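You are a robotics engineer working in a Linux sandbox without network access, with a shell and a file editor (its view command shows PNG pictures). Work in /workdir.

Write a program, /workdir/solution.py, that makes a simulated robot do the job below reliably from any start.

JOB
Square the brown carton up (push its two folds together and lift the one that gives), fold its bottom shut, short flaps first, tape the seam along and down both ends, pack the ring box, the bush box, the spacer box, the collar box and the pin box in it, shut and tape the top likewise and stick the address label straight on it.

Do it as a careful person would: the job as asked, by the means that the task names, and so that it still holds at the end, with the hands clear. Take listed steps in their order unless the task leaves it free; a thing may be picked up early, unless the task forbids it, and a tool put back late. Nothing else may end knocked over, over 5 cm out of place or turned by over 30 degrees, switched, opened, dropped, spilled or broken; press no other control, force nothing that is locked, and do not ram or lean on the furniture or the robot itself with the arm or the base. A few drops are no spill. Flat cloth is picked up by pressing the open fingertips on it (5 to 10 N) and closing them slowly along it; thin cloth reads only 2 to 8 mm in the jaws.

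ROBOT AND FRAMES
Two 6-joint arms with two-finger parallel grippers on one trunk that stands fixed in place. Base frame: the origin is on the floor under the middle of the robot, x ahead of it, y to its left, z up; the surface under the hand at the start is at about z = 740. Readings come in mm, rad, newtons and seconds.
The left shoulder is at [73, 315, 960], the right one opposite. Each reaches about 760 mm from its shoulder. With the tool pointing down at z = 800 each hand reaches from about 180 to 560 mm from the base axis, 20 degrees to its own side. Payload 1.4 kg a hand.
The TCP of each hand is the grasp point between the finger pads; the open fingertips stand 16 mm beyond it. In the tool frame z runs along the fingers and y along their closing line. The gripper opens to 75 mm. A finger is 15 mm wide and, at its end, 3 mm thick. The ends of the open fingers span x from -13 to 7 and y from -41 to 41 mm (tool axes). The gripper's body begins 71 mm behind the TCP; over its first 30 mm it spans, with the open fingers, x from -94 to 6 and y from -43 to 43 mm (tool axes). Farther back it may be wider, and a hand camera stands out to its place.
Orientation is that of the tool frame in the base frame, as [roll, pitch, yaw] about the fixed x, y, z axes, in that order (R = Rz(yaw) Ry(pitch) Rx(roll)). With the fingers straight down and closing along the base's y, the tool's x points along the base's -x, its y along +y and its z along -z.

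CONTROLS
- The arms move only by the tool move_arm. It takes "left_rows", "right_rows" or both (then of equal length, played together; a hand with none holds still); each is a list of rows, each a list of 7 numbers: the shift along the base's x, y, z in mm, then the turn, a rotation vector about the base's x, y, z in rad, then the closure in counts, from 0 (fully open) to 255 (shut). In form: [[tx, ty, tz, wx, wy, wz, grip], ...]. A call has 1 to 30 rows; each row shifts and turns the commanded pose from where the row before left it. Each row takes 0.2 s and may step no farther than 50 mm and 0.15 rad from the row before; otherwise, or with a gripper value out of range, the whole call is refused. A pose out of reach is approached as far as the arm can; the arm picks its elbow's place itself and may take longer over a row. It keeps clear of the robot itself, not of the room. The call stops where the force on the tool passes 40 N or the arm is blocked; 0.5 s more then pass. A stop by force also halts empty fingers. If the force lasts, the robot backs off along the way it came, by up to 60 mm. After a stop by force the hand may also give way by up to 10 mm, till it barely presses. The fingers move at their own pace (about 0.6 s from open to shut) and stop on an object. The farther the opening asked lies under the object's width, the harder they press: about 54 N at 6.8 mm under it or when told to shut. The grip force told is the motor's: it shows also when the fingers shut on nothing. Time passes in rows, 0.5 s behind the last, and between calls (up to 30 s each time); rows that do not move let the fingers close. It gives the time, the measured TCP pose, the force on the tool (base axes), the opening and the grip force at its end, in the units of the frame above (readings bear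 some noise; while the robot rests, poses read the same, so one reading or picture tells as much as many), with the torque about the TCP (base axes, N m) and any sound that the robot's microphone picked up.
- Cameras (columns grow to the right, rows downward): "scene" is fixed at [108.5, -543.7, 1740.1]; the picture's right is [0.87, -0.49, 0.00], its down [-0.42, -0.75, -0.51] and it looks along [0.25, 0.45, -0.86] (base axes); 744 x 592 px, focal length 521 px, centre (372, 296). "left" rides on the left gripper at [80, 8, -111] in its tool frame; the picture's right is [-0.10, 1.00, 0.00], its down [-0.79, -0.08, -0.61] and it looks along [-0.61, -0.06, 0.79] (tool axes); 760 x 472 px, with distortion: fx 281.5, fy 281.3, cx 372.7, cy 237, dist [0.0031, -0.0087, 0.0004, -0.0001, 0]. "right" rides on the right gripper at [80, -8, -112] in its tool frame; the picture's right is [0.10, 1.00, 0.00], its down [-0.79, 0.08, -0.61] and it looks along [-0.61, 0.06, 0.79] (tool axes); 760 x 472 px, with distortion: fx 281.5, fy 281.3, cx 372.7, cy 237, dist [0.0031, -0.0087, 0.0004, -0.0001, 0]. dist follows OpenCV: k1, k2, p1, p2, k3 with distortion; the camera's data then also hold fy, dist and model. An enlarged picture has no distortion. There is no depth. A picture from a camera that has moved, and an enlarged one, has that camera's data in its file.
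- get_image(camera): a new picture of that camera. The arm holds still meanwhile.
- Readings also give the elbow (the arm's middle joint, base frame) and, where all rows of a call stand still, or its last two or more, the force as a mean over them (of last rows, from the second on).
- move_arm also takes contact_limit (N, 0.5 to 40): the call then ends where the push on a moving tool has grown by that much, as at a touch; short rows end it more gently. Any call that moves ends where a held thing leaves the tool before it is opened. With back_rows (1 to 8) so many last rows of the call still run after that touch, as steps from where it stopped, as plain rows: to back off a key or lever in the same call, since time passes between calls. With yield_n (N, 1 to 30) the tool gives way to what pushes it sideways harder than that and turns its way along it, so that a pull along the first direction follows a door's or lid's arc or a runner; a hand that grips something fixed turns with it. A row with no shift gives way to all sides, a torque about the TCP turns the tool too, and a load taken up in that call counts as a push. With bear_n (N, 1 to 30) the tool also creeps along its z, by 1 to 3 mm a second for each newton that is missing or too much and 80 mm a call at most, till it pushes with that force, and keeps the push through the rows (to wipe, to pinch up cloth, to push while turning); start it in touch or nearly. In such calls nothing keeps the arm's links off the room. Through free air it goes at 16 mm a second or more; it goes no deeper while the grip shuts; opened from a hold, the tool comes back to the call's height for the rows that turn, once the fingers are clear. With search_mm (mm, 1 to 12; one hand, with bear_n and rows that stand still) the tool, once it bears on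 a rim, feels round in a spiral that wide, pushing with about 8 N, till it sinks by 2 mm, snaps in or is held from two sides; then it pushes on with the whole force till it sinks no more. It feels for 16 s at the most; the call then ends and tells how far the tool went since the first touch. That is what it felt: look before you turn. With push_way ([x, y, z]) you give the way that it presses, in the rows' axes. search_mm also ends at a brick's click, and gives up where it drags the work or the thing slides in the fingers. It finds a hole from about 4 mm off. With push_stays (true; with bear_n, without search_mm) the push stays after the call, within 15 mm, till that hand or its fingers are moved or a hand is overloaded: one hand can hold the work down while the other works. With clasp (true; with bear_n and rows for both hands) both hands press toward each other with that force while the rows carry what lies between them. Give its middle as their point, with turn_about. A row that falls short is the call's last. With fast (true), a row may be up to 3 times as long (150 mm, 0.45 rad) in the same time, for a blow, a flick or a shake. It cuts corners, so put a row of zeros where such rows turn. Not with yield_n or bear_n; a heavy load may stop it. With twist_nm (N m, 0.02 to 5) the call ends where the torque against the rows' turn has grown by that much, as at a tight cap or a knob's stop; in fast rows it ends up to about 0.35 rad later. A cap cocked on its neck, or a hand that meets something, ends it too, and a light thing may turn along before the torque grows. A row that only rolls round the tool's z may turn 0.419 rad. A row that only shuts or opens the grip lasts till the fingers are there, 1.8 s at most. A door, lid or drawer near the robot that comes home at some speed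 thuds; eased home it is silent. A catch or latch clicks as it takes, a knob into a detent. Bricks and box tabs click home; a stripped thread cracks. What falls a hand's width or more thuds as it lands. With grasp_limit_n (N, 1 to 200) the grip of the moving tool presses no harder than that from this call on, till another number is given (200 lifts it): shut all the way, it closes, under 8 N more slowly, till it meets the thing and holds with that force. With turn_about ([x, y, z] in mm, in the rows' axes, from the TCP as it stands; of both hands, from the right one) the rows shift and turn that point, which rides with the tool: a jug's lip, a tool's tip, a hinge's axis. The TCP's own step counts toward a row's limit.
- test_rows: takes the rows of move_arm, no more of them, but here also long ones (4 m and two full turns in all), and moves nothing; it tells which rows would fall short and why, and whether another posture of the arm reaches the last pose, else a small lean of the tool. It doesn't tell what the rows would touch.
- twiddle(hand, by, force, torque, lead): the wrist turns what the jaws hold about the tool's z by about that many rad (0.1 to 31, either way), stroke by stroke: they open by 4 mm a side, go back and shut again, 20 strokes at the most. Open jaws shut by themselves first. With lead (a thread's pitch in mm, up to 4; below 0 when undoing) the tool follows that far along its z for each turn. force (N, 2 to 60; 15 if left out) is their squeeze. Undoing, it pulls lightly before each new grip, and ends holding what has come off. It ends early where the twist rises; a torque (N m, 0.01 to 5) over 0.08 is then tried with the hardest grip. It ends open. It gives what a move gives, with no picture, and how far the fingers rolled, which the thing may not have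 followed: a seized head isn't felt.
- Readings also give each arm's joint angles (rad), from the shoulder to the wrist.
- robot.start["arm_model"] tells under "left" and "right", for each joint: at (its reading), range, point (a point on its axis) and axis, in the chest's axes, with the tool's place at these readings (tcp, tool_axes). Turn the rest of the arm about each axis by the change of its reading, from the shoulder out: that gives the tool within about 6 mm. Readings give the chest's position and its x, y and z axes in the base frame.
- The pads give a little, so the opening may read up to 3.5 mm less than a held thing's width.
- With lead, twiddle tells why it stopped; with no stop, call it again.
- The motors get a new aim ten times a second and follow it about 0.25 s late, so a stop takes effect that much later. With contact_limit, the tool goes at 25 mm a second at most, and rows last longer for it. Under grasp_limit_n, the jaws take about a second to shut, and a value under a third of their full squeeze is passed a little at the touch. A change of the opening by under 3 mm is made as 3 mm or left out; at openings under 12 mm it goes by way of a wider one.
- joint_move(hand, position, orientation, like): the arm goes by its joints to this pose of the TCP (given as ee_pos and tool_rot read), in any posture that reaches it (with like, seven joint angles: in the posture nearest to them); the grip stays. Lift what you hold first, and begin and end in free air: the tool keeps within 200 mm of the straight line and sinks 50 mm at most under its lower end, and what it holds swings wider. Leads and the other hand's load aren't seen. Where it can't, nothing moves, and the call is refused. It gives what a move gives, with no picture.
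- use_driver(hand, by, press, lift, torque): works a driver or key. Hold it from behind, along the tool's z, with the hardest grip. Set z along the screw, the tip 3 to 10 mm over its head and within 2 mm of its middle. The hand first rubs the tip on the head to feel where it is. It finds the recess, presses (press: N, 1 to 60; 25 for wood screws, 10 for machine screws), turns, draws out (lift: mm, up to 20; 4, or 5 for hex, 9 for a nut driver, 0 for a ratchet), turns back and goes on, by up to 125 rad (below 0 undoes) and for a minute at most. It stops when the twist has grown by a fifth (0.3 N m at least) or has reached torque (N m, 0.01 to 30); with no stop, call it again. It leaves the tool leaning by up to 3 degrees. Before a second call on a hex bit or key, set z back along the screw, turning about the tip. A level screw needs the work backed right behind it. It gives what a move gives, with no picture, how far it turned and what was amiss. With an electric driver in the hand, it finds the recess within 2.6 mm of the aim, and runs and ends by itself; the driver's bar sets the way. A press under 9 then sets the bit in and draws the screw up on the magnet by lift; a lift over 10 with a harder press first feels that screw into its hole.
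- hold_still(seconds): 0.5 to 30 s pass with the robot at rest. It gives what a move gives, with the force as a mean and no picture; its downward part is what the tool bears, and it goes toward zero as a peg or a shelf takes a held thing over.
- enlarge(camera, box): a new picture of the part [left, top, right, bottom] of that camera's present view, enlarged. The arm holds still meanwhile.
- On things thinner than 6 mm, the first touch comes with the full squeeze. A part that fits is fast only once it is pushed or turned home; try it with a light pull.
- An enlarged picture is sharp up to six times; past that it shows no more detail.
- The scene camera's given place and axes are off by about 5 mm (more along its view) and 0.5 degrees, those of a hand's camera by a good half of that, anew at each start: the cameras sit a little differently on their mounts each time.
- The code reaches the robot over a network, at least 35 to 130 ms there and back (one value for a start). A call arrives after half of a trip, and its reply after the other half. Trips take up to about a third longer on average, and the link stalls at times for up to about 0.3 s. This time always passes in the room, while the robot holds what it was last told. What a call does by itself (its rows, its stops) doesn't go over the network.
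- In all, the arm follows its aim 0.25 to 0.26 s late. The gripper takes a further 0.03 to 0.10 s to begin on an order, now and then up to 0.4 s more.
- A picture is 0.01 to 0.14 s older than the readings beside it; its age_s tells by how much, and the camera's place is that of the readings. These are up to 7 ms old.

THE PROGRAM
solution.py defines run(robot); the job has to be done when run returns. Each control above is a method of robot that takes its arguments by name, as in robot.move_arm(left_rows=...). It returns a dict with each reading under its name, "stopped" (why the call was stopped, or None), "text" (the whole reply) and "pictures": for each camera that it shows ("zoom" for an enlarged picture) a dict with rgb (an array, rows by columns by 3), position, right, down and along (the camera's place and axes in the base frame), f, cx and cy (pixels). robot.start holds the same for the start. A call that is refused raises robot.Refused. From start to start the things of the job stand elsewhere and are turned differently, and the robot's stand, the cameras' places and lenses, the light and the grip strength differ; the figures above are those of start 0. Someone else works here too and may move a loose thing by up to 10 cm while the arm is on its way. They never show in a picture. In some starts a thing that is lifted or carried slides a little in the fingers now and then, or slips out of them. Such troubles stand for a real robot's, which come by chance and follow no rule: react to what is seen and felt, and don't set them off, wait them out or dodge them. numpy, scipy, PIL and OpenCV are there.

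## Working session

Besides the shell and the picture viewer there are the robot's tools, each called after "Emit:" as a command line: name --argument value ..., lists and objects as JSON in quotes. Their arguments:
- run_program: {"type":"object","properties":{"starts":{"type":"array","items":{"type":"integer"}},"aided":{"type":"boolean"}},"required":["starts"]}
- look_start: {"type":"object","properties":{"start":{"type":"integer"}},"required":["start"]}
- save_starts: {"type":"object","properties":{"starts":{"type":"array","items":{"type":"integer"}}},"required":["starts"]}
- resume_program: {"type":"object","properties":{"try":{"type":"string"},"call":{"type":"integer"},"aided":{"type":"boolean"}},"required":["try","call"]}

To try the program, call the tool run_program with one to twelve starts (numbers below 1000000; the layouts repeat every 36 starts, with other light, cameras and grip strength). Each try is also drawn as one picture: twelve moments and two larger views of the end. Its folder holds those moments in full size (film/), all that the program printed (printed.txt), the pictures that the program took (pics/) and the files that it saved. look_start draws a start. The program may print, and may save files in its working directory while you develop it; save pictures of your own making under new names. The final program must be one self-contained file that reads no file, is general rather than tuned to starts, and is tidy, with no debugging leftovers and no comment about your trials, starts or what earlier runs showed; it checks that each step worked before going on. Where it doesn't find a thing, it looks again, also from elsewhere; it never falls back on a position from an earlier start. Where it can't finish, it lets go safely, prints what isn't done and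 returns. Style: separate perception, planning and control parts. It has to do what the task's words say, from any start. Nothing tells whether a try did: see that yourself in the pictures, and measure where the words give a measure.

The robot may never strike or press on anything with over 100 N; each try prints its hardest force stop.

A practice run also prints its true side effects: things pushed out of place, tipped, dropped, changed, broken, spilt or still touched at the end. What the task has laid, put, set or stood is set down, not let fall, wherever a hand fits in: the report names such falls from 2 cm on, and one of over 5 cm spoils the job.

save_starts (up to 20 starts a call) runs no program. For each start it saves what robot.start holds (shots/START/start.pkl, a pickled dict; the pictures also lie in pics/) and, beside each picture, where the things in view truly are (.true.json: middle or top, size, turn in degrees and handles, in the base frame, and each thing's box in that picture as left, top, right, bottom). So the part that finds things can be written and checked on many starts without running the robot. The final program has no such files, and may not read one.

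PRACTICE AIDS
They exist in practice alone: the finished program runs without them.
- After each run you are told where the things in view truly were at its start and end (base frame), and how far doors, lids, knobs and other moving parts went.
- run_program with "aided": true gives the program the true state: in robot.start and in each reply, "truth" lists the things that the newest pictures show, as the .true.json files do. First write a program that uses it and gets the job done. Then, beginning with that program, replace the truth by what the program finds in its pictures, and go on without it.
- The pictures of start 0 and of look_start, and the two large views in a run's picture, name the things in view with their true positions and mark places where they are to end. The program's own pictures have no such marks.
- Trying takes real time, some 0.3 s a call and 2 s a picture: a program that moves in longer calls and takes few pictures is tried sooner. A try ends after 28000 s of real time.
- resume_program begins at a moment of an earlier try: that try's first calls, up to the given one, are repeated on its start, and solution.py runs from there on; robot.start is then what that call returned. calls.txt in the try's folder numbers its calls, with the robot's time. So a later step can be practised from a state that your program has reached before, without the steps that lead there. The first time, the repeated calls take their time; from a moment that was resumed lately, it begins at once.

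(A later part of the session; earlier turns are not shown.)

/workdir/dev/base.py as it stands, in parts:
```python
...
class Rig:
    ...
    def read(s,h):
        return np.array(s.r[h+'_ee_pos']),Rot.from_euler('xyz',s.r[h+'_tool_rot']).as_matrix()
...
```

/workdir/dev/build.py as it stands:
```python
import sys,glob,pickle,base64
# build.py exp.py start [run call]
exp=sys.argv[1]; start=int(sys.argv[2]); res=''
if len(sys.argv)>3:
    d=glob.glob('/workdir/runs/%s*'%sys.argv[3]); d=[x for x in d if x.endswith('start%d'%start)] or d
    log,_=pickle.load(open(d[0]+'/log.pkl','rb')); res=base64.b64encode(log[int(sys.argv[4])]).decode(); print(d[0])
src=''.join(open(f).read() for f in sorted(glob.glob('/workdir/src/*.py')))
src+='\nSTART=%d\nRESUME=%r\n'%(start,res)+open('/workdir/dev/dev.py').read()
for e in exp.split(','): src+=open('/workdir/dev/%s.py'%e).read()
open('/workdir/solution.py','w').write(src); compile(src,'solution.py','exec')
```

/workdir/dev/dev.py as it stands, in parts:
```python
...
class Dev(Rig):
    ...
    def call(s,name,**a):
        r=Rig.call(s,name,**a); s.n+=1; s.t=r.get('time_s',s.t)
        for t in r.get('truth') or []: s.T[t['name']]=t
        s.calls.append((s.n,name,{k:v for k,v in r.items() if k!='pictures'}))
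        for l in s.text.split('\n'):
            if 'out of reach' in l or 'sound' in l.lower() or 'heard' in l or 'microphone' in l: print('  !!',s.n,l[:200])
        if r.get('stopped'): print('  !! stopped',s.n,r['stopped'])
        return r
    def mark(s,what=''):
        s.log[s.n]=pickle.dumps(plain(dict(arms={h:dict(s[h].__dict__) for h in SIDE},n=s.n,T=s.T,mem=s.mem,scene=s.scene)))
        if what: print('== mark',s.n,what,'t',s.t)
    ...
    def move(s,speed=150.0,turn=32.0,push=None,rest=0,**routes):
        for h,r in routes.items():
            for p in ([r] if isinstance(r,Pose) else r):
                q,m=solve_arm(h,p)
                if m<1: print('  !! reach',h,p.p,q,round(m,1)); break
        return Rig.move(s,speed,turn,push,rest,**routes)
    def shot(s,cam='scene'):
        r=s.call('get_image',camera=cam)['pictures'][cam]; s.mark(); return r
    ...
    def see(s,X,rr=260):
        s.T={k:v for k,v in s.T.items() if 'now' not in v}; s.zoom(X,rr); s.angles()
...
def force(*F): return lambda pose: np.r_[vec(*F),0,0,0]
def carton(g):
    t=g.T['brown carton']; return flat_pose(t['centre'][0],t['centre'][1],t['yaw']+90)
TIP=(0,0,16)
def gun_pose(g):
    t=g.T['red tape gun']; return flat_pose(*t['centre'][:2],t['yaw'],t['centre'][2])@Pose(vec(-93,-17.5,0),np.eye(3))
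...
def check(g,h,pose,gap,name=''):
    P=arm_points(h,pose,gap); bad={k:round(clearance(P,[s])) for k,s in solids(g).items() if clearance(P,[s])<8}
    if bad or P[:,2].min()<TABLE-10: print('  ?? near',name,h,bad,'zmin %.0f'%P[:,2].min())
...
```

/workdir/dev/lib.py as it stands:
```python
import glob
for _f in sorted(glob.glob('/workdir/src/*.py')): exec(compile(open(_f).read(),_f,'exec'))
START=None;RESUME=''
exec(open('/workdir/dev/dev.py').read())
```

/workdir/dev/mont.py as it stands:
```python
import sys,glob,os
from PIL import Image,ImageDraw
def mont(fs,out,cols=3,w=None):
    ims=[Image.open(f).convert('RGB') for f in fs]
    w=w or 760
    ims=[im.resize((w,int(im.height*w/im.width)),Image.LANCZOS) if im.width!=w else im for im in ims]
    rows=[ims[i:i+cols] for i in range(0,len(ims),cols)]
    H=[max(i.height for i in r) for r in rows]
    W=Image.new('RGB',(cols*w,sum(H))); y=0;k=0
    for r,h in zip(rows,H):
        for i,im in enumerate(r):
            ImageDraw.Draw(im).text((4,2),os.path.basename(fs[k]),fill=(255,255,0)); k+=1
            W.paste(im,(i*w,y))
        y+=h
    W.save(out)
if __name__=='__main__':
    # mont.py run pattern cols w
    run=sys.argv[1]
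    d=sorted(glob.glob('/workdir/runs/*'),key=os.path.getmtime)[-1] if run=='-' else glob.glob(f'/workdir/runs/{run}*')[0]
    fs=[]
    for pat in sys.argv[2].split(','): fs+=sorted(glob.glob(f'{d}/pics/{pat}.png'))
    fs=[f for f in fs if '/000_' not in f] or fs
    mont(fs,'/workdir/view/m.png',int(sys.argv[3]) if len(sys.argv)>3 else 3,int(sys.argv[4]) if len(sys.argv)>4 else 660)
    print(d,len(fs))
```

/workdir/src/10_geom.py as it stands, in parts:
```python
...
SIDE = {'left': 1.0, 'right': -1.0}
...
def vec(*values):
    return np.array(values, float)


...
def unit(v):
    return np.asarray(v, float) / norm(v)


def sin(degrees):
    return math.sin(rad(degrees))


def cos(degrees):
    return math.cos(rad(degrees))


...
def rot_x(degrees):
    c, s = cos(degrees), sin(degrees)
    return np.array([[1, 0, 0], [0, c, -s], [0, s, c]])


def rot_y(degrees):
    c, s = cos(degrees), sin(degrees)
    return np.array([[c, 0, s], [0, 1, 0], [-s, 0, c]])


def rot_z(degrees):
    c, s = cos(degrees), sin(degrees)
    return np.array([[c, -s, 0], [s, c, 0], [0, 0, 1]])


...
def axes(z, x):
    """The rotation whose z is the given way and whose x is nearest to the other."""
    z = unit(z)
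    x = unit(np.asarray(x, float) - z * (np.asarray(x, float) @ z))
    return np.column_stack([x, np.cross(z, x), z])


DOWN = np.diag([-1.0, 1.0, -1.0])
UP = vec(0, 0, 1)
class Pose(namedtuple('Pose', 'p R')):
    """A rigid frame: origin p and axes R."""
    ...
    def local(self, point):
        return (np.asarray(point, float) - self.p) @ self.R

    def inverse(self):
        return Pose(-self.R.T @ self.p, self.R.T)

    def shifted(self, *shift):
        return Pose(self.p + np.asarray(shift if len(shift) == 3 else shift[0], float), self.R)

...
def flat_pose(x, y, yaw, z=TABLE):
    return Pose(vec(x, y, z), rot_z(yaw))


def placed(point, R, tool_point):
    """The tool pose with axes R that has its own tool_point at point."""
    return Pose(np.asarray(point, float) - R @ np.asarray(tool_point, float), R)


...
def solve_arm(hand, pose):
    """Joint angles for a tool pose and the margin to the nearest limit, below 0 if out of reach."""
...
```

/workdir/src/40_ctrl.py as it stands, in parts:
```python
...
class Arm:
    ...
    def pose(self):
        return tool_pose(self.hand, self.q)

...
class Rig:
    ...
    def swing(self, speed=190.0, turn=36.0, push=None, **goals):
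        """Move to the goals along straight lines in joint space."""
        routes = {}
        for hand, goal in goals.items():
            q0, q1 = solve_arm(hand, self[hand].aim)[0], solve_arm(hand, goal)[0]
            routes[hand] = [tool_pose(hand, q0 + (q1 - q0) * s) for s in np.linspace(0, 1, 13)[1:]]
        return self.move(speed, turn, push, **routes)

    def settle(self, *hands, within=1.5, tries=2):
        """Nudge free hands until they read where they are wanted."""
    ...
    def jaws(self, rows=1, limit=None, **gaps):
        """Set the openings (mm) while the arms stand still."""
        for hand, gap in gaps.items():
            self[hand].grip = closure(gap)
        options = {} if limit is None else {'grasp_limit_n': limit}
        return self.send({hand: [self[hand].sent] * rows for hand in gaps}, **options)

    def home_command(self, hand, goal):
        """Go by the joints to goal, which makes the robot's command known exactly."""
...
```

```bash
cd /workdir; python3 -c "
import json
d=json.load(open('shots/6/pics/000_scene.true.json'))
for t in d['things']: print(t)" | cut -c1-420; ls runs/003_start6/pics runs/004_start3/pics runs/005_start6/pics runs/007_start9/pics | grep png; python3 dev/mont.py 004_start3 '*' 3 600
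```

```text
{'name': 'brown carton', 'centre': [502.0, 14.0, 742.0], 'size': [240.0, 101.0, 4.0], 'yaw': -88.0, 'tilt': 0, 'foot_top_z': [740.0, 743.0]}
{'name': 'ring box', 'centre': [533.0, 234.0, 760.0], 'size': [54.0, 72.0, 40.0], 'yaw': -174.0, 'tilt': 0, 'foot_top_z': [740.0, 780.0], 'box': [192, 294, 243, 343]}
{'name': 'brown carton inside', 'top': [457.0, 13.0, 828.0], 'size': [228.0, 158.0], 'yaw': -88.0}
{'name': 'bush box', 'centre': [364.0, 417.0, 757.0], 'size': [48.0, 70.0, 34.0], 'yaw': -82.0, 'tilt': 0, 'foot_top_z': [740.0, 774.0], 'box': [134, 418, 181, 468]}
{'name': 'spacer box', 'centre': [357.0, 302.0, 755.0], 'size': [46.0, 66.0, 30.0], 'yaw': 174.0, 'tilt': 0, 'foot_top_z': [740.0, 770.0], 'box': [197, 401, 242, 439]}
{'name': 'collar box', 'centre': [513.0, 358.0, 756.0], 'size': [50.0, 64.0, 32.0], 'yaw': 44.0, 'tilt': 0, 'foot_top_z': [740.0, 772.0], 'box': [137, 334, 181, 378]}
{'name': 'pin box', 'centre': [321.0, -524.0, 754.0], 'size': [40.0, 70.0, 28.0], 'yaw': 103.0, 'tilt': 0, 'foot_top_z': [740.0, 768.0], 'box': [606, 239, 649, 274]}
{'name': 'address label', 'centre': [632.0, 310.0, 815.0], 'size': [76.0, 114.0, 0.0], 'yaw': -103.0, 'tilt': 0, 'foot_top_z': [814.0, 816.0], 'box': [128, 247, 178, 313]}
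{'name': 'red tape gun', 'centre': [484.0, -373.0, 769.0], 'size': [307.0, 125.0, 58.0], 'yaw': -3.0, 'tilt': 0, 'foot_top_z': [740.0, 798.0], 'handles': [[390.0, -385.0, 769.0]], 'box': [476, 128, 566, 279]}
{'name': 'brown carton right bottom flap', 'centre': [417.0, -193.0, 745.0], 'handles': [[382.0, -167.0, 744.0]], 'moves': 'turns', 'axis': [-0.03, 1.0, -0.03], 'pivot': [460.0, -192.0, 745.0], 'now': -0.0, 'shut_open': [90.0, 0.0]}
{'name': 'brown carton back bottom flap', 'centre': [412.0, -158.0, 752.0], 'handles': [[379.0, -198.0, 752.0]], 'moves': 'turns', 'axis': [0.03, -1.0, 0.0], 'pivot': [456.0, -157.0, 752.0], 'now': 0.0, 'shut_open': [90.0, 0.0], 'box': [370, 245, 500, 336]}
{'name': 'delivery note pad', 'centre': [530.0, 470.0, 746.0], 'size': [105.0, 148.0, 12.0], 'yaw': -93.0, 'tilt': 0, 'foot_top_z': [740.0, 752.0], 'box': [60, 327, 140, 423]}
{'name': 'twine spool', 'centre': [610.0, -570.0, 785.0], 'size': [84.0, 84.0, 90.0], 'yaw': -90.0, 'tilt': 0, 'foot_top_z': [740.0, 830.0], 'box': [551, 86, 602, 143]}
{'name': 'brown carton back wall', 'centre': [506.0, -156.0, 752.0], 'moves': 'turns', 'axis': [-1.0, -0.03, 0.0], 'pivot': [509.0, -276.0, 750.0], 'now': 178.0, 'shut_open': [90.0, 0.0], 'box': [344, 200, 480, 298]}
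{'name': 'brown carton right top flap', 'centre': [597.0, -188.0, 745.0], 'handles': [[632.0, -187.0, 745.0]], 'moves': 'turns', 'axis': [0.03, -1.0, 0.03], 'pivot': [554.0, -190.0, 745.0], 'now': -0.0, 'shut_open': [90.0, 0.0]}
000_left.png
000_right.png
000_scene.png
001_zoom.png
002_zoom.png
003_zoom.png
004_zoom.png
005_zoom.png
006_zoom.png
007_zoom.png
000_left.png
000_right.png
000_scene.png
008_right.png
009_zoom.png
011_right.png
012_zoom.png
017_right.png
018_zoom.png
000_left.png
000_right.png
000_scene.png
002_zoom.png
003_zoom.png
000_left.png
000_right.png
000_scene.png
003_zoom.png
007_zoom.png
010_zoom.png
014_zoom.png
/workdir/runs/004_start3 6
```

```bash
cd /workdir; cat dev/mont.py
```

```text
import sys,glob,os
from PIL import Image,ImageDraw
def mont(fs,out,cols=3,w=None):
    ims=[Image.open(f).convert('RGB') for f in fs]
    w=w or 760
    ims=[im.resize((w,int(im.height*w/im.width)),Image.LANCZOS) if im.width!=w else im for im in ims]
    rows=[ims[i:i+cols] for i in range(0,len(ims),cols)]
    H=[max(i.height for i in r) for r in rows]
    W=Image.new('RGB',(cols*w,sum(H))); y=0;k=0
    for r,h in zip(rows,H):
        for i,im in enumerate(r):
            ImageDraw.Draw(im).text((4,2),os.path.basename(fs[k]),fill=(255,255,0)); k+=1
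            W.paste(im,(i*w,y))
        y+=h
    W.save(out)
if __name__=='__main__':
    # mont.py run pattern cols w
    run=sys.argv[1]
    d=sorted(glob.glob('/workdir/runs/*'),key=os.path.getmtime)[-1] if run=='-' else glob.glob(f'/workdir/runs/{run}*')[0]
    fs=[]
    for pat in sys.argv[2].split(','): fs+=sorted(glob.glob(f'{d}/pics/{pat}.png'))
    fs=[f for f in fs if '/000_' not in f] or fs
    mont(fs,'/workdir/view/m.png',int(sys.argv[3]) if len(sys.argv)>3 else 3,int(sys.argv[4]) if len(sys.argv)>4 else 660)
    print(d,len(fs))
```

```bash
cd /workdir; cp view/m.png view/m1.png; python3 dev/mont.py 003_start6 '*zoom' 3 600
```

```text
/workdir/runs/003_start6 7
```

View /workdir/view/m1.png

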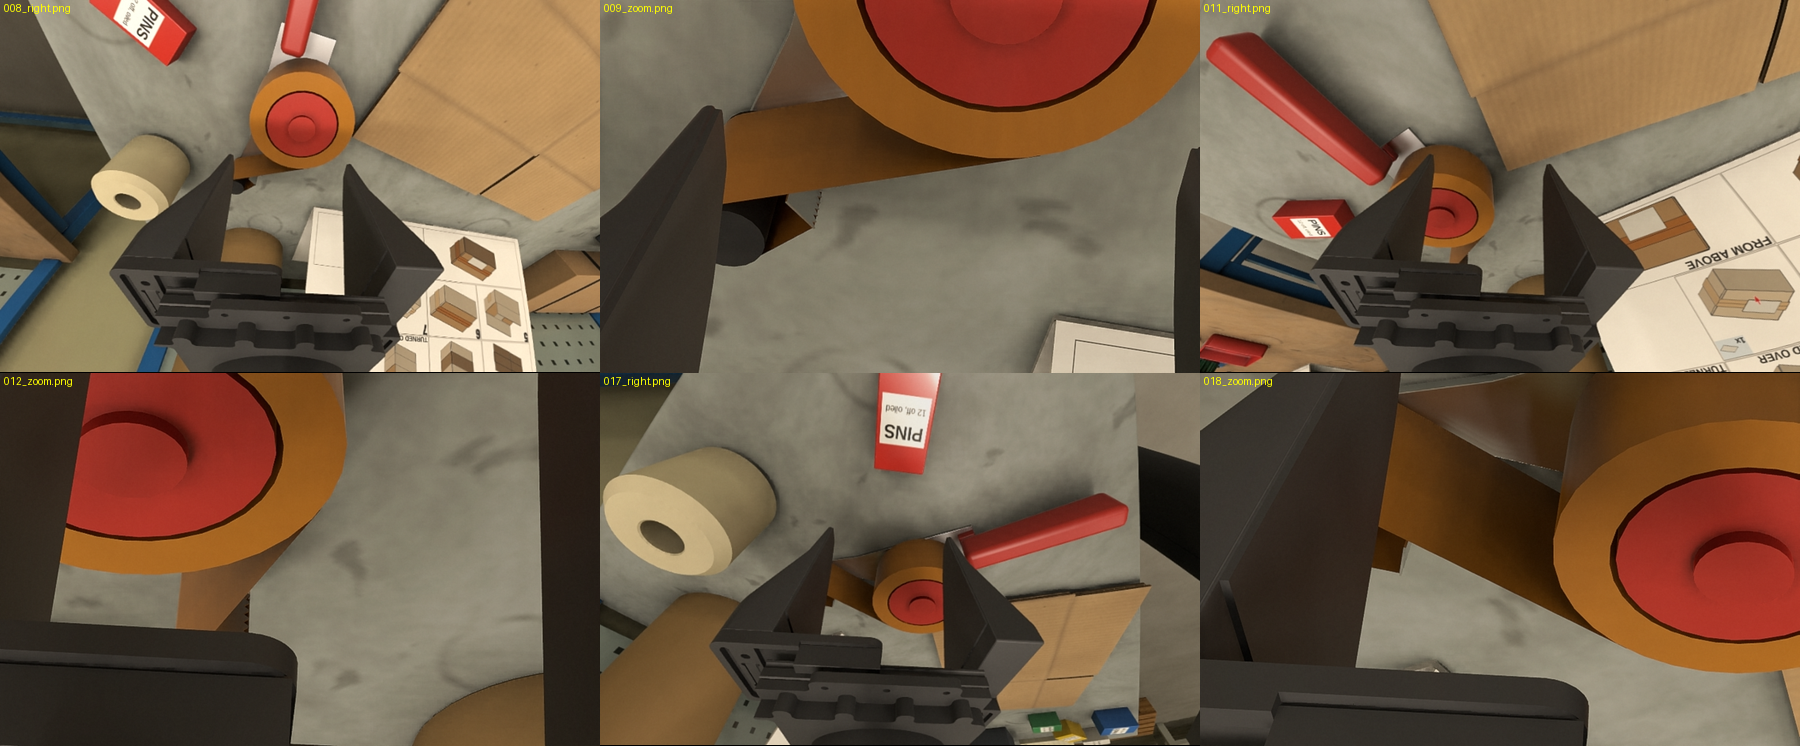

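View /workdir/view/m.png

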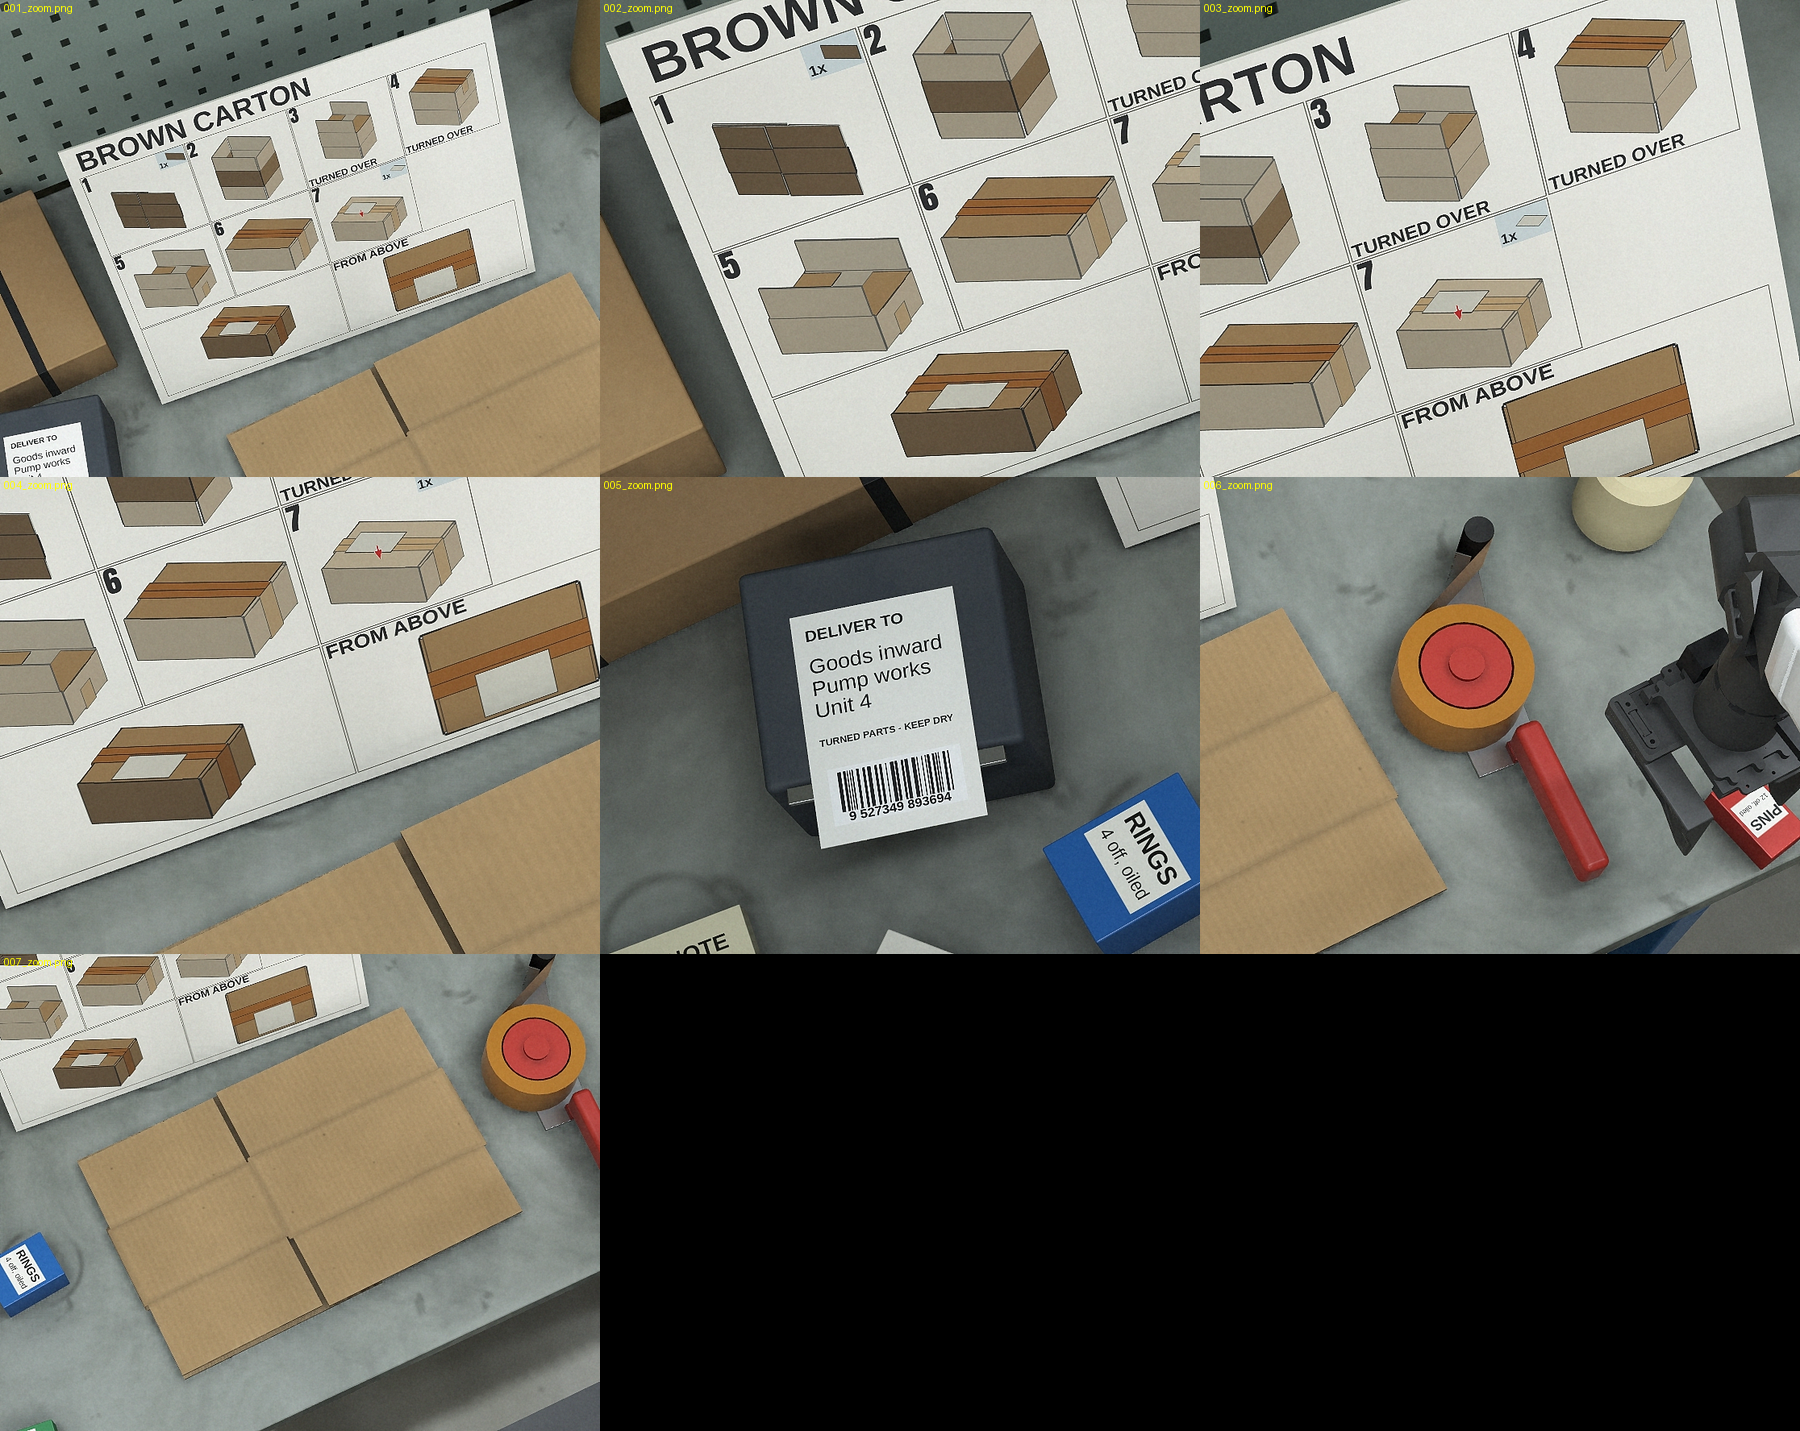

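```bash
cd /workdir; cat > dev/t9.py <<'E'
exec(open('/workdir/dev/lib.py').read())
ROLLER=vec(235,-33,0)
def grasp(s,al,flip): return Pose(vec(s,0,0),rot_y(-al)@rot_z(180*flip)@DOWN)
def gun_at(S,u,z,th):
    gx=vec(-sin(th),0,-cos(th)); gy=vec(-cos(th),0,sin(th)); R=np.column_stack([gx,gy,np.cross(gx,gy)])
    return S@placed((u,0,z),R,ROLLER)
pts=[(-137,-50,(-40,-20,-8)),(-137,5,(-30,-20,-8)),(-120,12,(-30,-20,-8,10)),(0,12,(-20,0,20,40,60)),(125,12,(20,40,60,80)),(137,-5,(56,70,85)),(137,-50,(56,70,85)),(137,-50,(38,))]
for top in (848,931):
  for flip in (0,1):
    for al in (0,30,50,70,90):
        Gp=grasp(30,al,flip); best=[]
        for x in (330,400,470):
          for y in (-100,0,100):
            for yaw in range(0,360,15):
                S=flat_pose(x,y,yaw,top); m=99
                for u,z,ths in pts:
                    m=min(m,max(solve_arm('right',gun_at(S,u,z,th)@Gp)[1] for th in ths))
                    if m<-15: break
                best.append((round(m),x,y,yaw))
        best.sort(reverse=True); print(top,'flip',flip,'al',al,best[:6])
E
python3 dev/t9.py
```

```text
848 flip 0 al 0 [(-15, 330, 0, 60), (-16, 330, -100, 45), (-17, 470, -100, 45), (-17, 400, 0, 60), (-17, 400, -100, 45), (-19, 470, 100, 60)]
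848 flip 0 al 30 [(-16, 470, 0, 165), (-16, 470, 0, 75), (-16, 400, -100, 150), (-16, 330, -100, 150), (-17, 400, 100, 90), (-17, 400, 0, 180)]
848 flip 0 al 50 [(-15, 330, -100, 30), (-16, 330, 0, 150), (-17, 470, 100, 15), (-17, 330, -100, 15), (-18, 330, 0, 165), (-19, 470, -100, 135)]
848 flip 0 al 70 [(-15, 330, -100, 75), (-16, 400, 0, 75), (-16, 330, 100, 90), (-16, 330, -100, 90), (-17, 470, -100, 135), (-17, 470, -100, 60)]
848 flip 0 al 90 [(-15, 400, 0, 345), (-15, 330, 0, 120), (-16, 470, 0, 345), (-17, 330, 0, 75), (-18, 330, -100, 105), (-18, 330, -100, 60)]
848 flip 1 al 0 [(39, 470, 100, 135), (34, 400, 100, 135), (32, 470, 0, 120), (29, 330, 100, 135), (28, 470, -100, 105), (28, 400, 0, 120)]
848 flip 1 al 30 [(27, 470, 0, 135), (25, 400, 0, 150), (23, 470, -100, 135), (23, 330, 100, 150), (23, 330, 0, 165), (22, 470, -100, 120)]
848 flip 1 al 50 [(10, 400, -100, 135), (9, 330, 0, 150), (9, 330, -100, 150), (-10, 330, -100, 135), (-14, 330, -100, 165), (-16, 330, 0, 45)]
848 flip 1 al 70 [(-16, 470, 0, 15), (-16, 400, 100, 30), (-16, 330, 0, 30), (-16, 330, -100, 0), (-17, 400, 0, 135), (-19, 470, 100, 105)]
848 flip 1 al 90 [(-16, 470, -100, 90), (-16, 330, -100, 285), (-18, 330, -100, 330), (-19, 330, 100, 120), (-20, 400, -100, 330), (-20, 330, 0, 345)]
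931 flip 0 al 0 [(-15, 330, 0, 60), (-17, 470, -100, 45), (-17, 400, 0, 60), (-20, 330, 100, 75), (-22, 470, 100, 150), (-22, 470, 100, 135)]
931 flip 0 al 30 [(-16, 470, 0, 75), (-16, 400, -100, 165), (-16, 400, -100, 150), (-16, 400, -100, 30), (-16, 330, 100, 60), (-16, 330, 0, 45)]
931 flip 0 al 50 [(-15, 470, 0, 15), (-15, 330, -100, 150), (-16, 400, -100, 150), (-16, 400, -100, 135), (-16, 400, -100, 15), (-17, 330, 0, 30)]
931 flip 0 al 70 [(-15, 330, -100, 150), (-15, 330, -100, 75), (-16, 470, 100, 45), (-16, 470, 0, 0), (-16, 400, 0, 75), (-16, 400, -100, 30)]
931 flip 0 al 90 [(-15, 400, 100, 75), (-15, 400, 0, 0), (-16, 470, 100, 60), (-16, 330, 100, 15), (-16, 330, -100, 90), (-16, 330, -100, 45)]
931 flip 1 al 0 [(49, 470, 100, 135), (42, 400, 100, 135), (40, 470, 0, 120), (40, 330, 100, 150), (39, 400, 100, 150), (38, 470, 0, 135)]
931 flip 1 al 30 [(22, 470, -100, 120), (21, 400, 0, 135), (21, 400, -100, 135), (21, 330, 0, 150), (17, 400, -100, 120), (17, 330, -100, 150)]
931 flip 1 al 50 [(-17, 400, 100, 45), (-18, 330, -100, 45), (-20, 470, 100, 45), (-20, 400, -100, 30), (-22, 330, 0, 45), (-23, 470, 0, 30)]
931 flip 1 al 70 [(-16, 470, 100, 45), (-16, 470, -100, 15), (-16, 400, 100, 45), (-16, 400, 0, 30), (-16, 400, -100, 120), (-16, 330, 0, 135)]
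931 flip 1 al 90 [(-15, 330, -100, 345), (-16, 470, 100, 45), (-16, 470, 100, 30), (-16, 330, -100, 30), (-17, 400, 100, 90), (-17, 330, 0, 90)]
```

```bash
cd /workdir; cat > dev/e20.py <<'E'
@guarded
def run(g):
    K=carton(g)
    def L(y,z,lean): return K@placed((-30,y,z),rot_x(-lean)@rot_y(10)@DOWN,(0,-3,16))
    def R(y,z,lean): return K@placed((0,y,z),rot_x(lean)@rot_z(-90)@DOWN,(6,0,16))
    def at(th,back=0): return R(-121-170*cos(th)-back,170*sin(th)-10,8)
    g.move(left=L(124,0,50)); g.see(K.at(0,-40,60))
    g.move(50,right=[at(t) for t in np.linspace(90,115,6)]); g.see(K.at(0,-40,60)); print(g['right'].force)
    g.move(50,right=[at(t) for t in np.linspace(115,135,6)]); g.see(K.at(0,-40,60)); print(g['right'].force)
    a=g['right'].aim
    g.move(50,right=[a.shifted(0,-30,25),a.shifted(0,-60,60)]); g.see(K.at(0,-40,60))
    g.move(50,right=[a.shifted(0,-120,90)]); g.see(K.at(0,-40,60))
    g.call('hold_still',seconds=3); g.see(K.at(0,-80,60))
    a=g['left'].aim
    g.move(100,left=[a.shifted(0,25,15),a.shifted(0,65,100)]); g.see(K.at(0,-80,60))
    g.call('hold_still',seconds=10); g.see(K.at(0,-80,60))
E
python3 dev/build.py e20 6 016 37
```

```text
/workdir/runs/016_start6
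```

Emit:
resume_program --try "016_start6" --call 37 --aided true

```text
start 6: the program ran to its end; ended at 72 s after 16 calls; force stops 0; side effects: none; picture: runs/020_start6/film.png
truly, at the start (base frame, mm): brown carton middle [502.0, 14.0, 742.0], turned -88.0 degrees; ring box middle [533.0, 234.0, 760.0], turned -174.0 degrees; brown carton inside top [457.0, 13.0, 828.0], turned -88.0 degrees; bush box middle [364.0, 417.0, 757.0], turned -82.0 degrees; spacer box middle [357.0, 302.0, 755.0], turned 174.0 degrees; collar box middle [513.0, 358.0, 756.0], turned 44.0 degrees; pin box middle [321.0, -524.0, 754.0], turned 103.0 degrees; address label middle [632.0, 310.0, 815.0], turned -103.0 degrees; red tape gun middle [484.0, -373.0, 769.0], turned -3.0 degrees; brown carton right bottom flap middle [417.0, -193.0, 745.0], turned to -0.0 degrees (shut 90.0, open 0.0); brown carton back bottom flap middle [412.0, -158.0, 752.0], turned to 0.0 degrees (shut 90.0, open 0.0); delivery note pad middle [530.0, 470.0, 746.0], turned -93.0 degrees; twine spool middle [610.0, -570.0, 785.0], turned -90.0 degrees; brown carton back wall middle [506.0, -156.0, 752.0], turned to 178.0 degrees (shut 90.0, open 0.0); brown carton right top flap middle [597.0, -188.0, 745.0], turned to -0.0 degrees (shut 90.0, open 0.0)
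truly, at the end (base frame, mm): brown carton middle [387.0, 46.0, 742.0], turned -93.0 degrees; ring box middle [533.0, 234.0, 760.0], turned -174.0 degrees; bush box middle [364.0, 417.0, 757.0], turned -82.0 degrees; spacer box middle [357.0, 302.0, 755.0], turned 174.0 degrees; collar box middle [513.0, 358.0, 756.0], turned 44.0 degrees; pin box middle [321.0, -524.0, 754.0], turned 103.0 degrees; address label middle [632.0, 310.0, 815.0], turned -103.0 degrees; brown carton left wall middle [393.0, 155.0, 828.0], turned to 81.5 degrees (shut 90.0, open 0.0); brown carton back wall middle [385.0, 21.0, 914.0], turned to 98.5 degrees (shut 90.0, open 0.0); brown carton back top flap middle [479.0, 15.0, 914.0], turned to -1.1 degrees (shut 90.0, open 0.0); brown carton left bottom flap middle [303.0, 160.0, 828.0], turned to 0.0 degrees (shut 90.0, open 0.0); brown carton right wall middle [379.0, -88.0, 828.0], turned to 81.5 degrees (shut 90.0, open 0.0); brown carton right top flap middle [468.0, -94.0, 827.0], turned to -0.0 degrees (shut 90.0, open 0.0); brown carton left top flap middle [483.0, 149.0, 828.0], turned to 1.3 degrees (shut 90.0, open 0.0); brown carton back bottom flap middle [291.0, 27.0, 914.0], turned to 0.0 degrees (shut 90.0, open 0.0); brown carton right bottom flap middle [289.0, -83.0, 827.0], turned to -0.4 degrees (shut 90.0, open 0.0)
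truly, parts that move: brown carton right bottom flap turns from 90 (shut) to 0 (open) degrees: -0 at the start, -0.4 to -0 on the way, -0.4 at the end; brown carton back bottom flap turns from 90 (shut) to 0 (open) degrees: 0 at the start, 0 to 0 on the way, 0 at the end; brown carton back wall turns from 90 (shut) to 0 (open) degrees: 178 at the start, 45 to 178 on the way, 98.5 at the end; brown carton right top flap turns from 90 (shut) to 0 (open) degrees: -0 at the start, -0 to -0 on the way, -0 at the end; brown carton left wall turns from 90 (shut) to 0 (open) degrees: 90.2 at the start, 81.5 to 135 on the way, 81.5 at the end; brown carton right wall turns from 90 (shut) to 0 (open) degrees: 90.2 at the start, 81.5 to 135 on the way, 81.5 at the end; brown carton left top flap turns from 90 (shut) to 0 (open) degrees: 3.7 at the start, 1.3 to 9.9 on the way, 1.3 at the end; brown carton left bottom flap turns from 90 (shut) to 0 (open) degrees: 0 at the start, 0 to 0 on the way, 0 at the end
38 L [404.4 186.6 760.1] e [19.5 -2.4 12.2] dq [ 0.8 -1.8 -2.4  0.1  0.6 -1.2] g0
   #39 bb=0 lb=0 rb=-0 bt=0 lt=1 rt=-0 bw=86 lw=94 rw=94 [406.0, 53.0, 748.0] [240.0, 101.0, 4.0] -85.0 3
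  !! reach right [420.  -33.1 909.2] [ 28.9  32.2  81.2  63.   82.9 117.2] 0.8
40 R [414.5  -4.4 902.8] e [-4.5  0.9  3.7] dq [-0.3 -0.5  0.3 -0.5 -1.1 -6.6] g0
   #41 bb=0 lb=0 rb=-0 bt=-2 lt=6 rt=-0 bw=54 lw=126 rw=126 [403.0, 37.0, 753.0] [240.0, 101.0, 4.0] -87.0 5
[-8.4 -7.   0.9]
  !! reach right [419.   -5.3 899.1] [ 32.3  35.6  78.1  62.3  83.1 120.5] -2.5
42 R [408.6  14.9 889.9] e [ -8.7 -28.2  24.7] dq [ -2.2  -3.2  -0.9   6.6   1.3 -11.8] g0
   #43 lb=0 rb=-0 bt=-6 lt=10 rt=-0 bw=45 lw=135 rw=135 [401.0, 33.0, 755.0] [240.0, 101.0, 4.0] -89.0 6
[ -9.4 -15.7  10.6]
  !! reach right [417.3  13.  890.2] [ 34.4  37.9  76.3  61.5  83.3 122.7] -4.7
44 R [408.3 -15.4 913.3] e [ -9.1   1.6 -11.9] dq [ 0.1  1.2  0.8 -0.4 -1.1 -5.2] g0
   #45 lb=0 rb=-0 bt=-1 ft=0 lt=2 rt=-0 bw=64 lw=116 rw=116 [393.0, 42.0, 745.0] [240.0, 101.0, 4.0] -91.0 3
46 R [414.4 -71.  945.4] e [-2.9  5.9 -9.8] dq [ 0.3  0.9  1.1 -1.3 -1.5 -0.1] g0
   #47 bb=0 lb=0 bt=-1 ft=0 lt=1 rt=-0 bw=98 lw=82 rw=82 [387.0, 46.0, 742.0] [240.0, 101.0, 4.0] -93.0 0
   #49 bb=0 lb=0 bt=-1 ft=0 lt=1 rt=-0 bw=98 lw=82 rw=82 [387.0, 46.0, 742.0] [240.0, 101.0, 4.0] -93.0 0
50 L [384.9 245.8 846. ] e [-0.  -8.2 -1.8] dq [ 1.3  1.2 -1.   0.8 -0.5 -0.1] g0
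   #51 bb=0 lb=0 rb=-0 bt=-1 lt=1 rt=-0 bw=98 lw=82 rw=82 [387.0, 46.0, 742.0] [240.0, 101.0, 4.0] -93.0 0
   #53 bb=0 lb=0 rb=-0 bt=-1 lt=1 rt=-0 bw=98 lw=82 rw=82 [387.0, 46.0, 742.0] [240.0, 101.0, 4.0] -93.0 0
```

```bash
cd /workdir; cat > dev/e21.py <<'E'
ROLLER=vec(235,-33,0)
def grasp(s,flip): return Pose(vec(s,0,0),rot_z(180*flip)@DOWN)
def load(mass,com,F=(0,0,0),at=(0,0,0)):
    def f(pose):
        W=vec(0,0,9.81*mass); Fv=vec(*F)
        return np.r_[W+Fv,(np.cross(pose.R@com,W)+np.cross(pose.R@vec(*at),Fv))/1000]
    return f
def showgun(g):
    t=g.T['red tape gun']; print('   gun',{k:v for k,v in t.items() if k!='box'})
@guarded
def run(g):
    for h in SIDE: g.home_command(h,g[h].pose)
    G=gun_pose(g); K=carton(g); g.mem['G']=G
    P=G@grasp(10,0)
    g.move(right=P.shifted(0,0,100)); g.settle('right'); g.jaws(right=50); g.move(80,right=P); g.settle('right'); g.jaws(3,right=0); g.see(G.p,200); showgun(g)
    g.move(60,right=P.shifted(0,0,90)); g.see(G.p,200); showgun(g); g.call('hold_still',seconds=1); print(g.text)
    G2=flat_pose(330,-250,-70,769); P2=G2@grasp(10,0)
    g.move(right=P2.shifted(0,0,90)); g.see(G.p,200); showgun(g)
    g.move(60,right=P2); g.see(G.p,200); showgun(g); g.jaws(3,right=50); g.move(right=P2.shifted(0,0,120)); g.see(G2.p,250); showgun(g)
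    G2=gun_pose(g); P3=G2@grasp(45,1).shifted(0,0,0)
    g.swing(right=P3.shifted(0,0,130)); g.settle('right'); g.shot('right'); g.mark('over'); check(g,'right',P3,50)
E
python3 dev/build.py e21 6
```

```text
(no output)
```

Emit:
run_program --starts '[6]' --aided true

```text
start 6: the program ran to its end; ended at 31 s after 23 calls; force stops 0; side effects: none; picture: runs/021_start6/film.png
truly, at the start (base frame, mm): brown carton middle [502.0, 14.0, 742.0], turned -88.0 degrees; ring box middle [533.0, 234.0, 760.0], turned -174.0 degrees; brown carton inside top [457.0, 13.0, 828.0], turned -88.0 degrees; bush box middle [364.0, 417.0, 757.0], turned -82.0 degrees; spacer box middle [357.0, 302.0, 755.0], turned 174.0 degrees; collar box middle [513.0, 358.0, 756.0], turned 44.0 degrees; pin box middle [321.0, -524.0, 754.0], turned 103.0 degrees; address label middle [632.0, 310.0, 815.0], turned -103.0 degrees; red tape gun middle [484.0, -373.0, 769.0], turned -3.0 degrees; brown carton right bottom flap middle [417.0, -193.0, 745.0], turned to -0.0 degrees (shut 90.0, open 0.0); brown carton back bottom flap middle [412.0, -158.0, 752.0], turned to 0.0 degrees (shut 90.0, open 0.0); delivery note pad middle [530.0, 470.0, 746.0], turned -93.0 degrees; twine spool middle [610.0, -570.0, 785.0], turned -90.0 degrees; brown carton back wall middle [506.0, -156.0, 752.0], turned to 178.0 degrees (shut 90.0, open 0.0); brown carton right top flap middle [597.0, -188.0, 745.0], turned to -0.0 degrees (shut 90.0, open 0.0)
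truly, at the end (base frame, mm): brown carton middle [502.0, 14.0, 742.0], turned -88.0 degrees; ring box middle [533.0, 234.0, 760.0], turned -174.0 degrees; brown carton inside top [457.0, 13.0, 828.0], turned -88.0 degrees; bush box middle [364.0, 417.0, 757.0], turned -82.0 degrees; spacer box middle [357.0, 302.0, 755.0], turned 174.0 degrees; collar box middle [513.0, 358.0, 756.0], turned 44.0 degrees; pin box middle [321.0, -524.0, 754.0], turned 103.0 degrees; address label middle [632.0, 310.0, 815.0], turned -103.0 degrees; red tape gun middle [372.0, -330.0, 769.0], turned -71.0 degrees; brown carton right bottom flap middle [417.0, -193.0, 745.0], turned to -0.0 degrees (shut 90.0, open 0.0); brown carton back bottom flap middle [412.0, -158.0, 752.0], turned to 0.0 degrees (shut 90.0, open 0.0); brown carton right wall middle [507.0, -191.0, 745.0], turned to 2.0 degrees (shut 90.0, open 0.0); brown carton back wall middle [506.0, -156.0, 752.0], turned to 178.0 degrees (shut 90.0, open 0.0); brown carton right top flap middle [597.0, -188.0, 745.0], turned to -0.0 degrees (shut 90.0, open 0.0); brown carton back top flap middle [600.0, -153.0, 752.0], turned to 0.0 degrees (shut 90.0, open 0.0); brown carton front bottom flap middle [408.0, 12.0, 742.0], turned to 0.0 degrees (shut 90.0, open 0.0)
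truly, parts that move: brown carton right bottom flap turns from 90 (shut) to 0 (open) degrees: -0 at the start, -0 to -0 on the way, -0 at the end; brown carton back bottom flap turns from 90 (shut) to 0 (open) degrees: 0 at the start, 0 to 0 on the way, 0 at the end; brown carton back wall turns from 90 (shut) to 0 (open) degrees: 178 at the start, 178 to 178 on the way, 178 at the end; brown carton right top flap turns from 90 (shut) to 0 (open) degrees: -0 at the start, -0 to -0 on the way, -0 at the end; brown carton back top flap turns from 90 (shut) to 0 (open) degrees: 0 at the start, 0 to 0 on the way, 0 at the end; brown carton front bottom flap turns from 90 (shut) to 0 (open) degrees: 0 at the start, 0 to 0 on the way, 0 at the end; brown carton left bottom flap turns from 90 (shut) to 0 (open) degrees: 0 at the start, 0 to 0 on the way, 0 at the end; brown carton right wall turns from 90 (shut) to 0 (open) degrees: 2 at the start, 2 to 2 on the way, 2 at the end
0 bw=178 [502.0, 14.0, 742.0] [240.0, 101.0, 4.0] -88.0 0
   gun {'name': 'red tape gun', 'centre': [468.0, -369.0, 835.0], 'size': [307.0, 125.0, 58.0], 'yaw': -4.0, 'tilt': 5, 'foot_top_z': [792.0, 878.0], 'handles': [[373.0, -381.0, 843.0]]}
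time_s: 14.1
left_ee_pos: [228.9, 502.6, 989.0]
left_tool_rot: [3.133, -0.007, -3.136]
left_force: [0.4, -0.7, 0.8]
left_mean force: [0.11, 0.22, 0.11]
left_moment: [0.01, 0.01, 0.0]
left_finger_gap: 75.0
left_grasp_force: 0.1
left_joint angles: [-0.756, 0.082, 0.0, 1.705, 1.354, 1.581, -0.749]
left_elbow: [90.0, 328.8, 1222.9]
right_ee_pos: [385.8, -380.4, 848.7]
right_tool_rot: [-3.135, -0.082, 3.037]
right_force: [-1.0, -1.4, -7.9]
right_mean force: [-0.43, -0.64, -8.16]
right_moment: [0.0, 0.37, 0.04]
right_finger_gap: 21.8
right_grasp_force: 53.9
right_joint angles: [-0.218, 0.583, 0.0, 1.618, 1.021, 1.588, -0.113]
right_elbow: [220.9, -335.9, 1179.9]
chest position: [0.1, -0.0, 960.0]
chest axes: [[1.0, 0.0, -0.0001], [0.0, 1.0, 0.0001], [0.0001, -0.0001, 1.0]]
13 R [ 322.4 -259.7  849.1] e [-11.   -0.3  -9.9] dq [-0.   1.8  0.6  0.7  0.  -0.8] g22
   #14 bb=0 fb=0 lb=0 rb=-0 bt=0 rt=-0 bw=178 [502.0, 14.0, 742.0] [240.0, 101.0, 4.0] -88.0 0
   gun {'name': 'red tape gun', 'centre': [366.0, -328.0, 845.0], 'size': [307.0, 125.0, 58.0], 'yaw': -70.0, 'tilt': 3, 'foot_top_z': [808.0, 881.0], 'handles': [[318.0, -246.0, 849.0]]}
15 R [ 329.  -260.9  769.9] e [-4.4 -1.5  0.9] dq [ 0.2 -0.4  0.1  1.1  0.9  0.7] g22
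   #16 bb=0 fb=0 lb=0 rb=-0 bt=0 rt=-0 bw=178 [502.0, 14.0, 742.0] [240.0, 101.0, 4.0] -88.0 0
   gun {'name': 'red tape gun', 'centre': [373.0, -330.0, 769.0], 'size': [307.0, 125.0, 58.0], 'yaw': -71.0, 'tilt': 1, 'foot_top_z': [739.0, 799.0], 'handles': [[326.0, -247.0, 769.0]]}
17 R [ 331.1 -260.9  765.6] e [-2.3 -1.5 -3.4] dq [ 0.2  0.4  0.4 -0.3  0.9  0.8] g50
18 R [ 332.5 -260.6  885.5] e [-0.9 -1.2 -3.5] dq [ 0.2  0.4  0.3 -0.2  0.8  0.7] g50
   #19 bb=0 fb=0 lb=0 rb=-0 bt=0 rt=-0 bw=178 [502.0, 14.0, 742.0] [240.0, 101.0, 4.0] -88.0 0
   gun {'name': 'red tape gun', 'centre': [372.0, -330.0, 769.0], 'size': [307.0, 125.0, 58.0], 'yaw': -71.0, 'tilt': 0, 'foot_top_z': [740.0, 798.0], 'handles': [[325.0, -248.0, 769.0]]}
20 R [ 336.3 -294.   895.8] e [-3.5 -3.7 -3.2] dq [-0.1  0.6  0.3  0.3  0.8  0.8] g50
21 R [ 340.6 -289.4  898.7] e [ 0.8  0.9 -0.3] dq [-0.1  0.  -0.  -0.1 -0.4 -0.7] g50
22 R [ 340.8 -289.8  898.8] e [ 1.   0.6 -0.2] dq [-0.1  0.  -0.  -0.2 -0.3 -0.5] g50
== mark 23 over t 30.8
```

```bash
cd /workdir; cat >> dev/dev.py <<'E'
ROLLER=vec(235,-33,0)
def grasp(s,flip): return Pose(vec(s,0,0),rot_z(180*flip)@DOWN)
def load(mass,com,F=(0,0,0),at=(0,0,0)):
    def f(pose):
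        W=vec(0,0,9.81*mass); Fv=vec(*F)
        return np.r_[W+Fv,(np.cross(pose.R@com,W)+np.cross(pose.R@vec(*at),Fv))/1000]
    return f
def showgun(g):
    t=g.T['red tape gun']; print('   gun',{k:v for k,v in t.items() if k not in('box','name','size')},[k for k in g.T if 'tape' in k and k!='red tape gun'])
def gun_at(S,u,z,th):
    gx=vec(-sin(th),0,-cos(th)); gy=vec(-cos(th),0,sin(th)); R=np.column_stack([gx,gy,np.cross(gx,gy)])
    return S@placed((u,0,z),R,ROLLER)
def look_pose(at,frm,h='left',roll=0):
    # tool pose whose camera sits at frm and sees `at` above the fingertips in the picture
    d=unit(vec(*at)-vec(*frm)); R=axes(d,-UP if abs(d[2])<0.95 else vec(-1,0,0))@rot_z(roll)@rot_y(17)
    return placed(frm,R,(80,0,-111))
E
cat > dev/e22.py <<'E'
@guarded
def run(g):
    G2=gun_pose(g); Gp=grasp(45,1); P3=G2@Gp; K=carton(g)
    com=Gp.inverse().at(100,15,0); tip=Gp.inverse().at(ROLLER)
    W=lambda *F: {'right':load(0.4,com,F or (0,0,0),tip)}
    g.move(80,right=P3); g.settle('right'); g.jaws(3,right=0); g.see(G2.p,200); showgun(g)
    g.move(80,push=W(),right=P3.shifted(0,0,150)); g.see(G2.p,200); showgun(g)
    S=flat_pose(480,-100,95,754)
    g.swing(push=W(),right=gun_at(S,-80,70,10)@Gp,left=placed((490,90,800),rot_x(-35)@DOWN,TIP)); g.jaws(left=0); g.settle('right'); g.see(S.at(-80,0,80),180); showgun(g)
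    print(g['right'].pose.at(tip),g['right'].force)
    g.move(60,push={'left':force(0,0,-10)},left=placed((490,90,752),rot_x(-35)@DOWN,TIP))
    g.mark('ready')
    def go(u,z,th,*F):
        g.move(50,push=W(*F),right=gun_at(S,u,z,th)@Gp); g.see(S.at(u-40,0,30),130); print('   roller',S.local(g['right'].pose.at(tip)),'F',g['right'].force); showgun(g)
    go(-80,12,10); go(-80,12,10,0,0,-6); go(-50,12,10,0,0,-6); go(0,12,10,0,0,-6); go(50,12,10,0,0,-6); g.mark('laid')
    go(50,12,-20,0,0,-6); go(50,12,-45,0,0,-6); go(50,14,-55,0,0,-6); go(50,60,-55)
E
python3 dev/build.py e22 6 021 23
```

```text
/workdir/runs/021_start6
```

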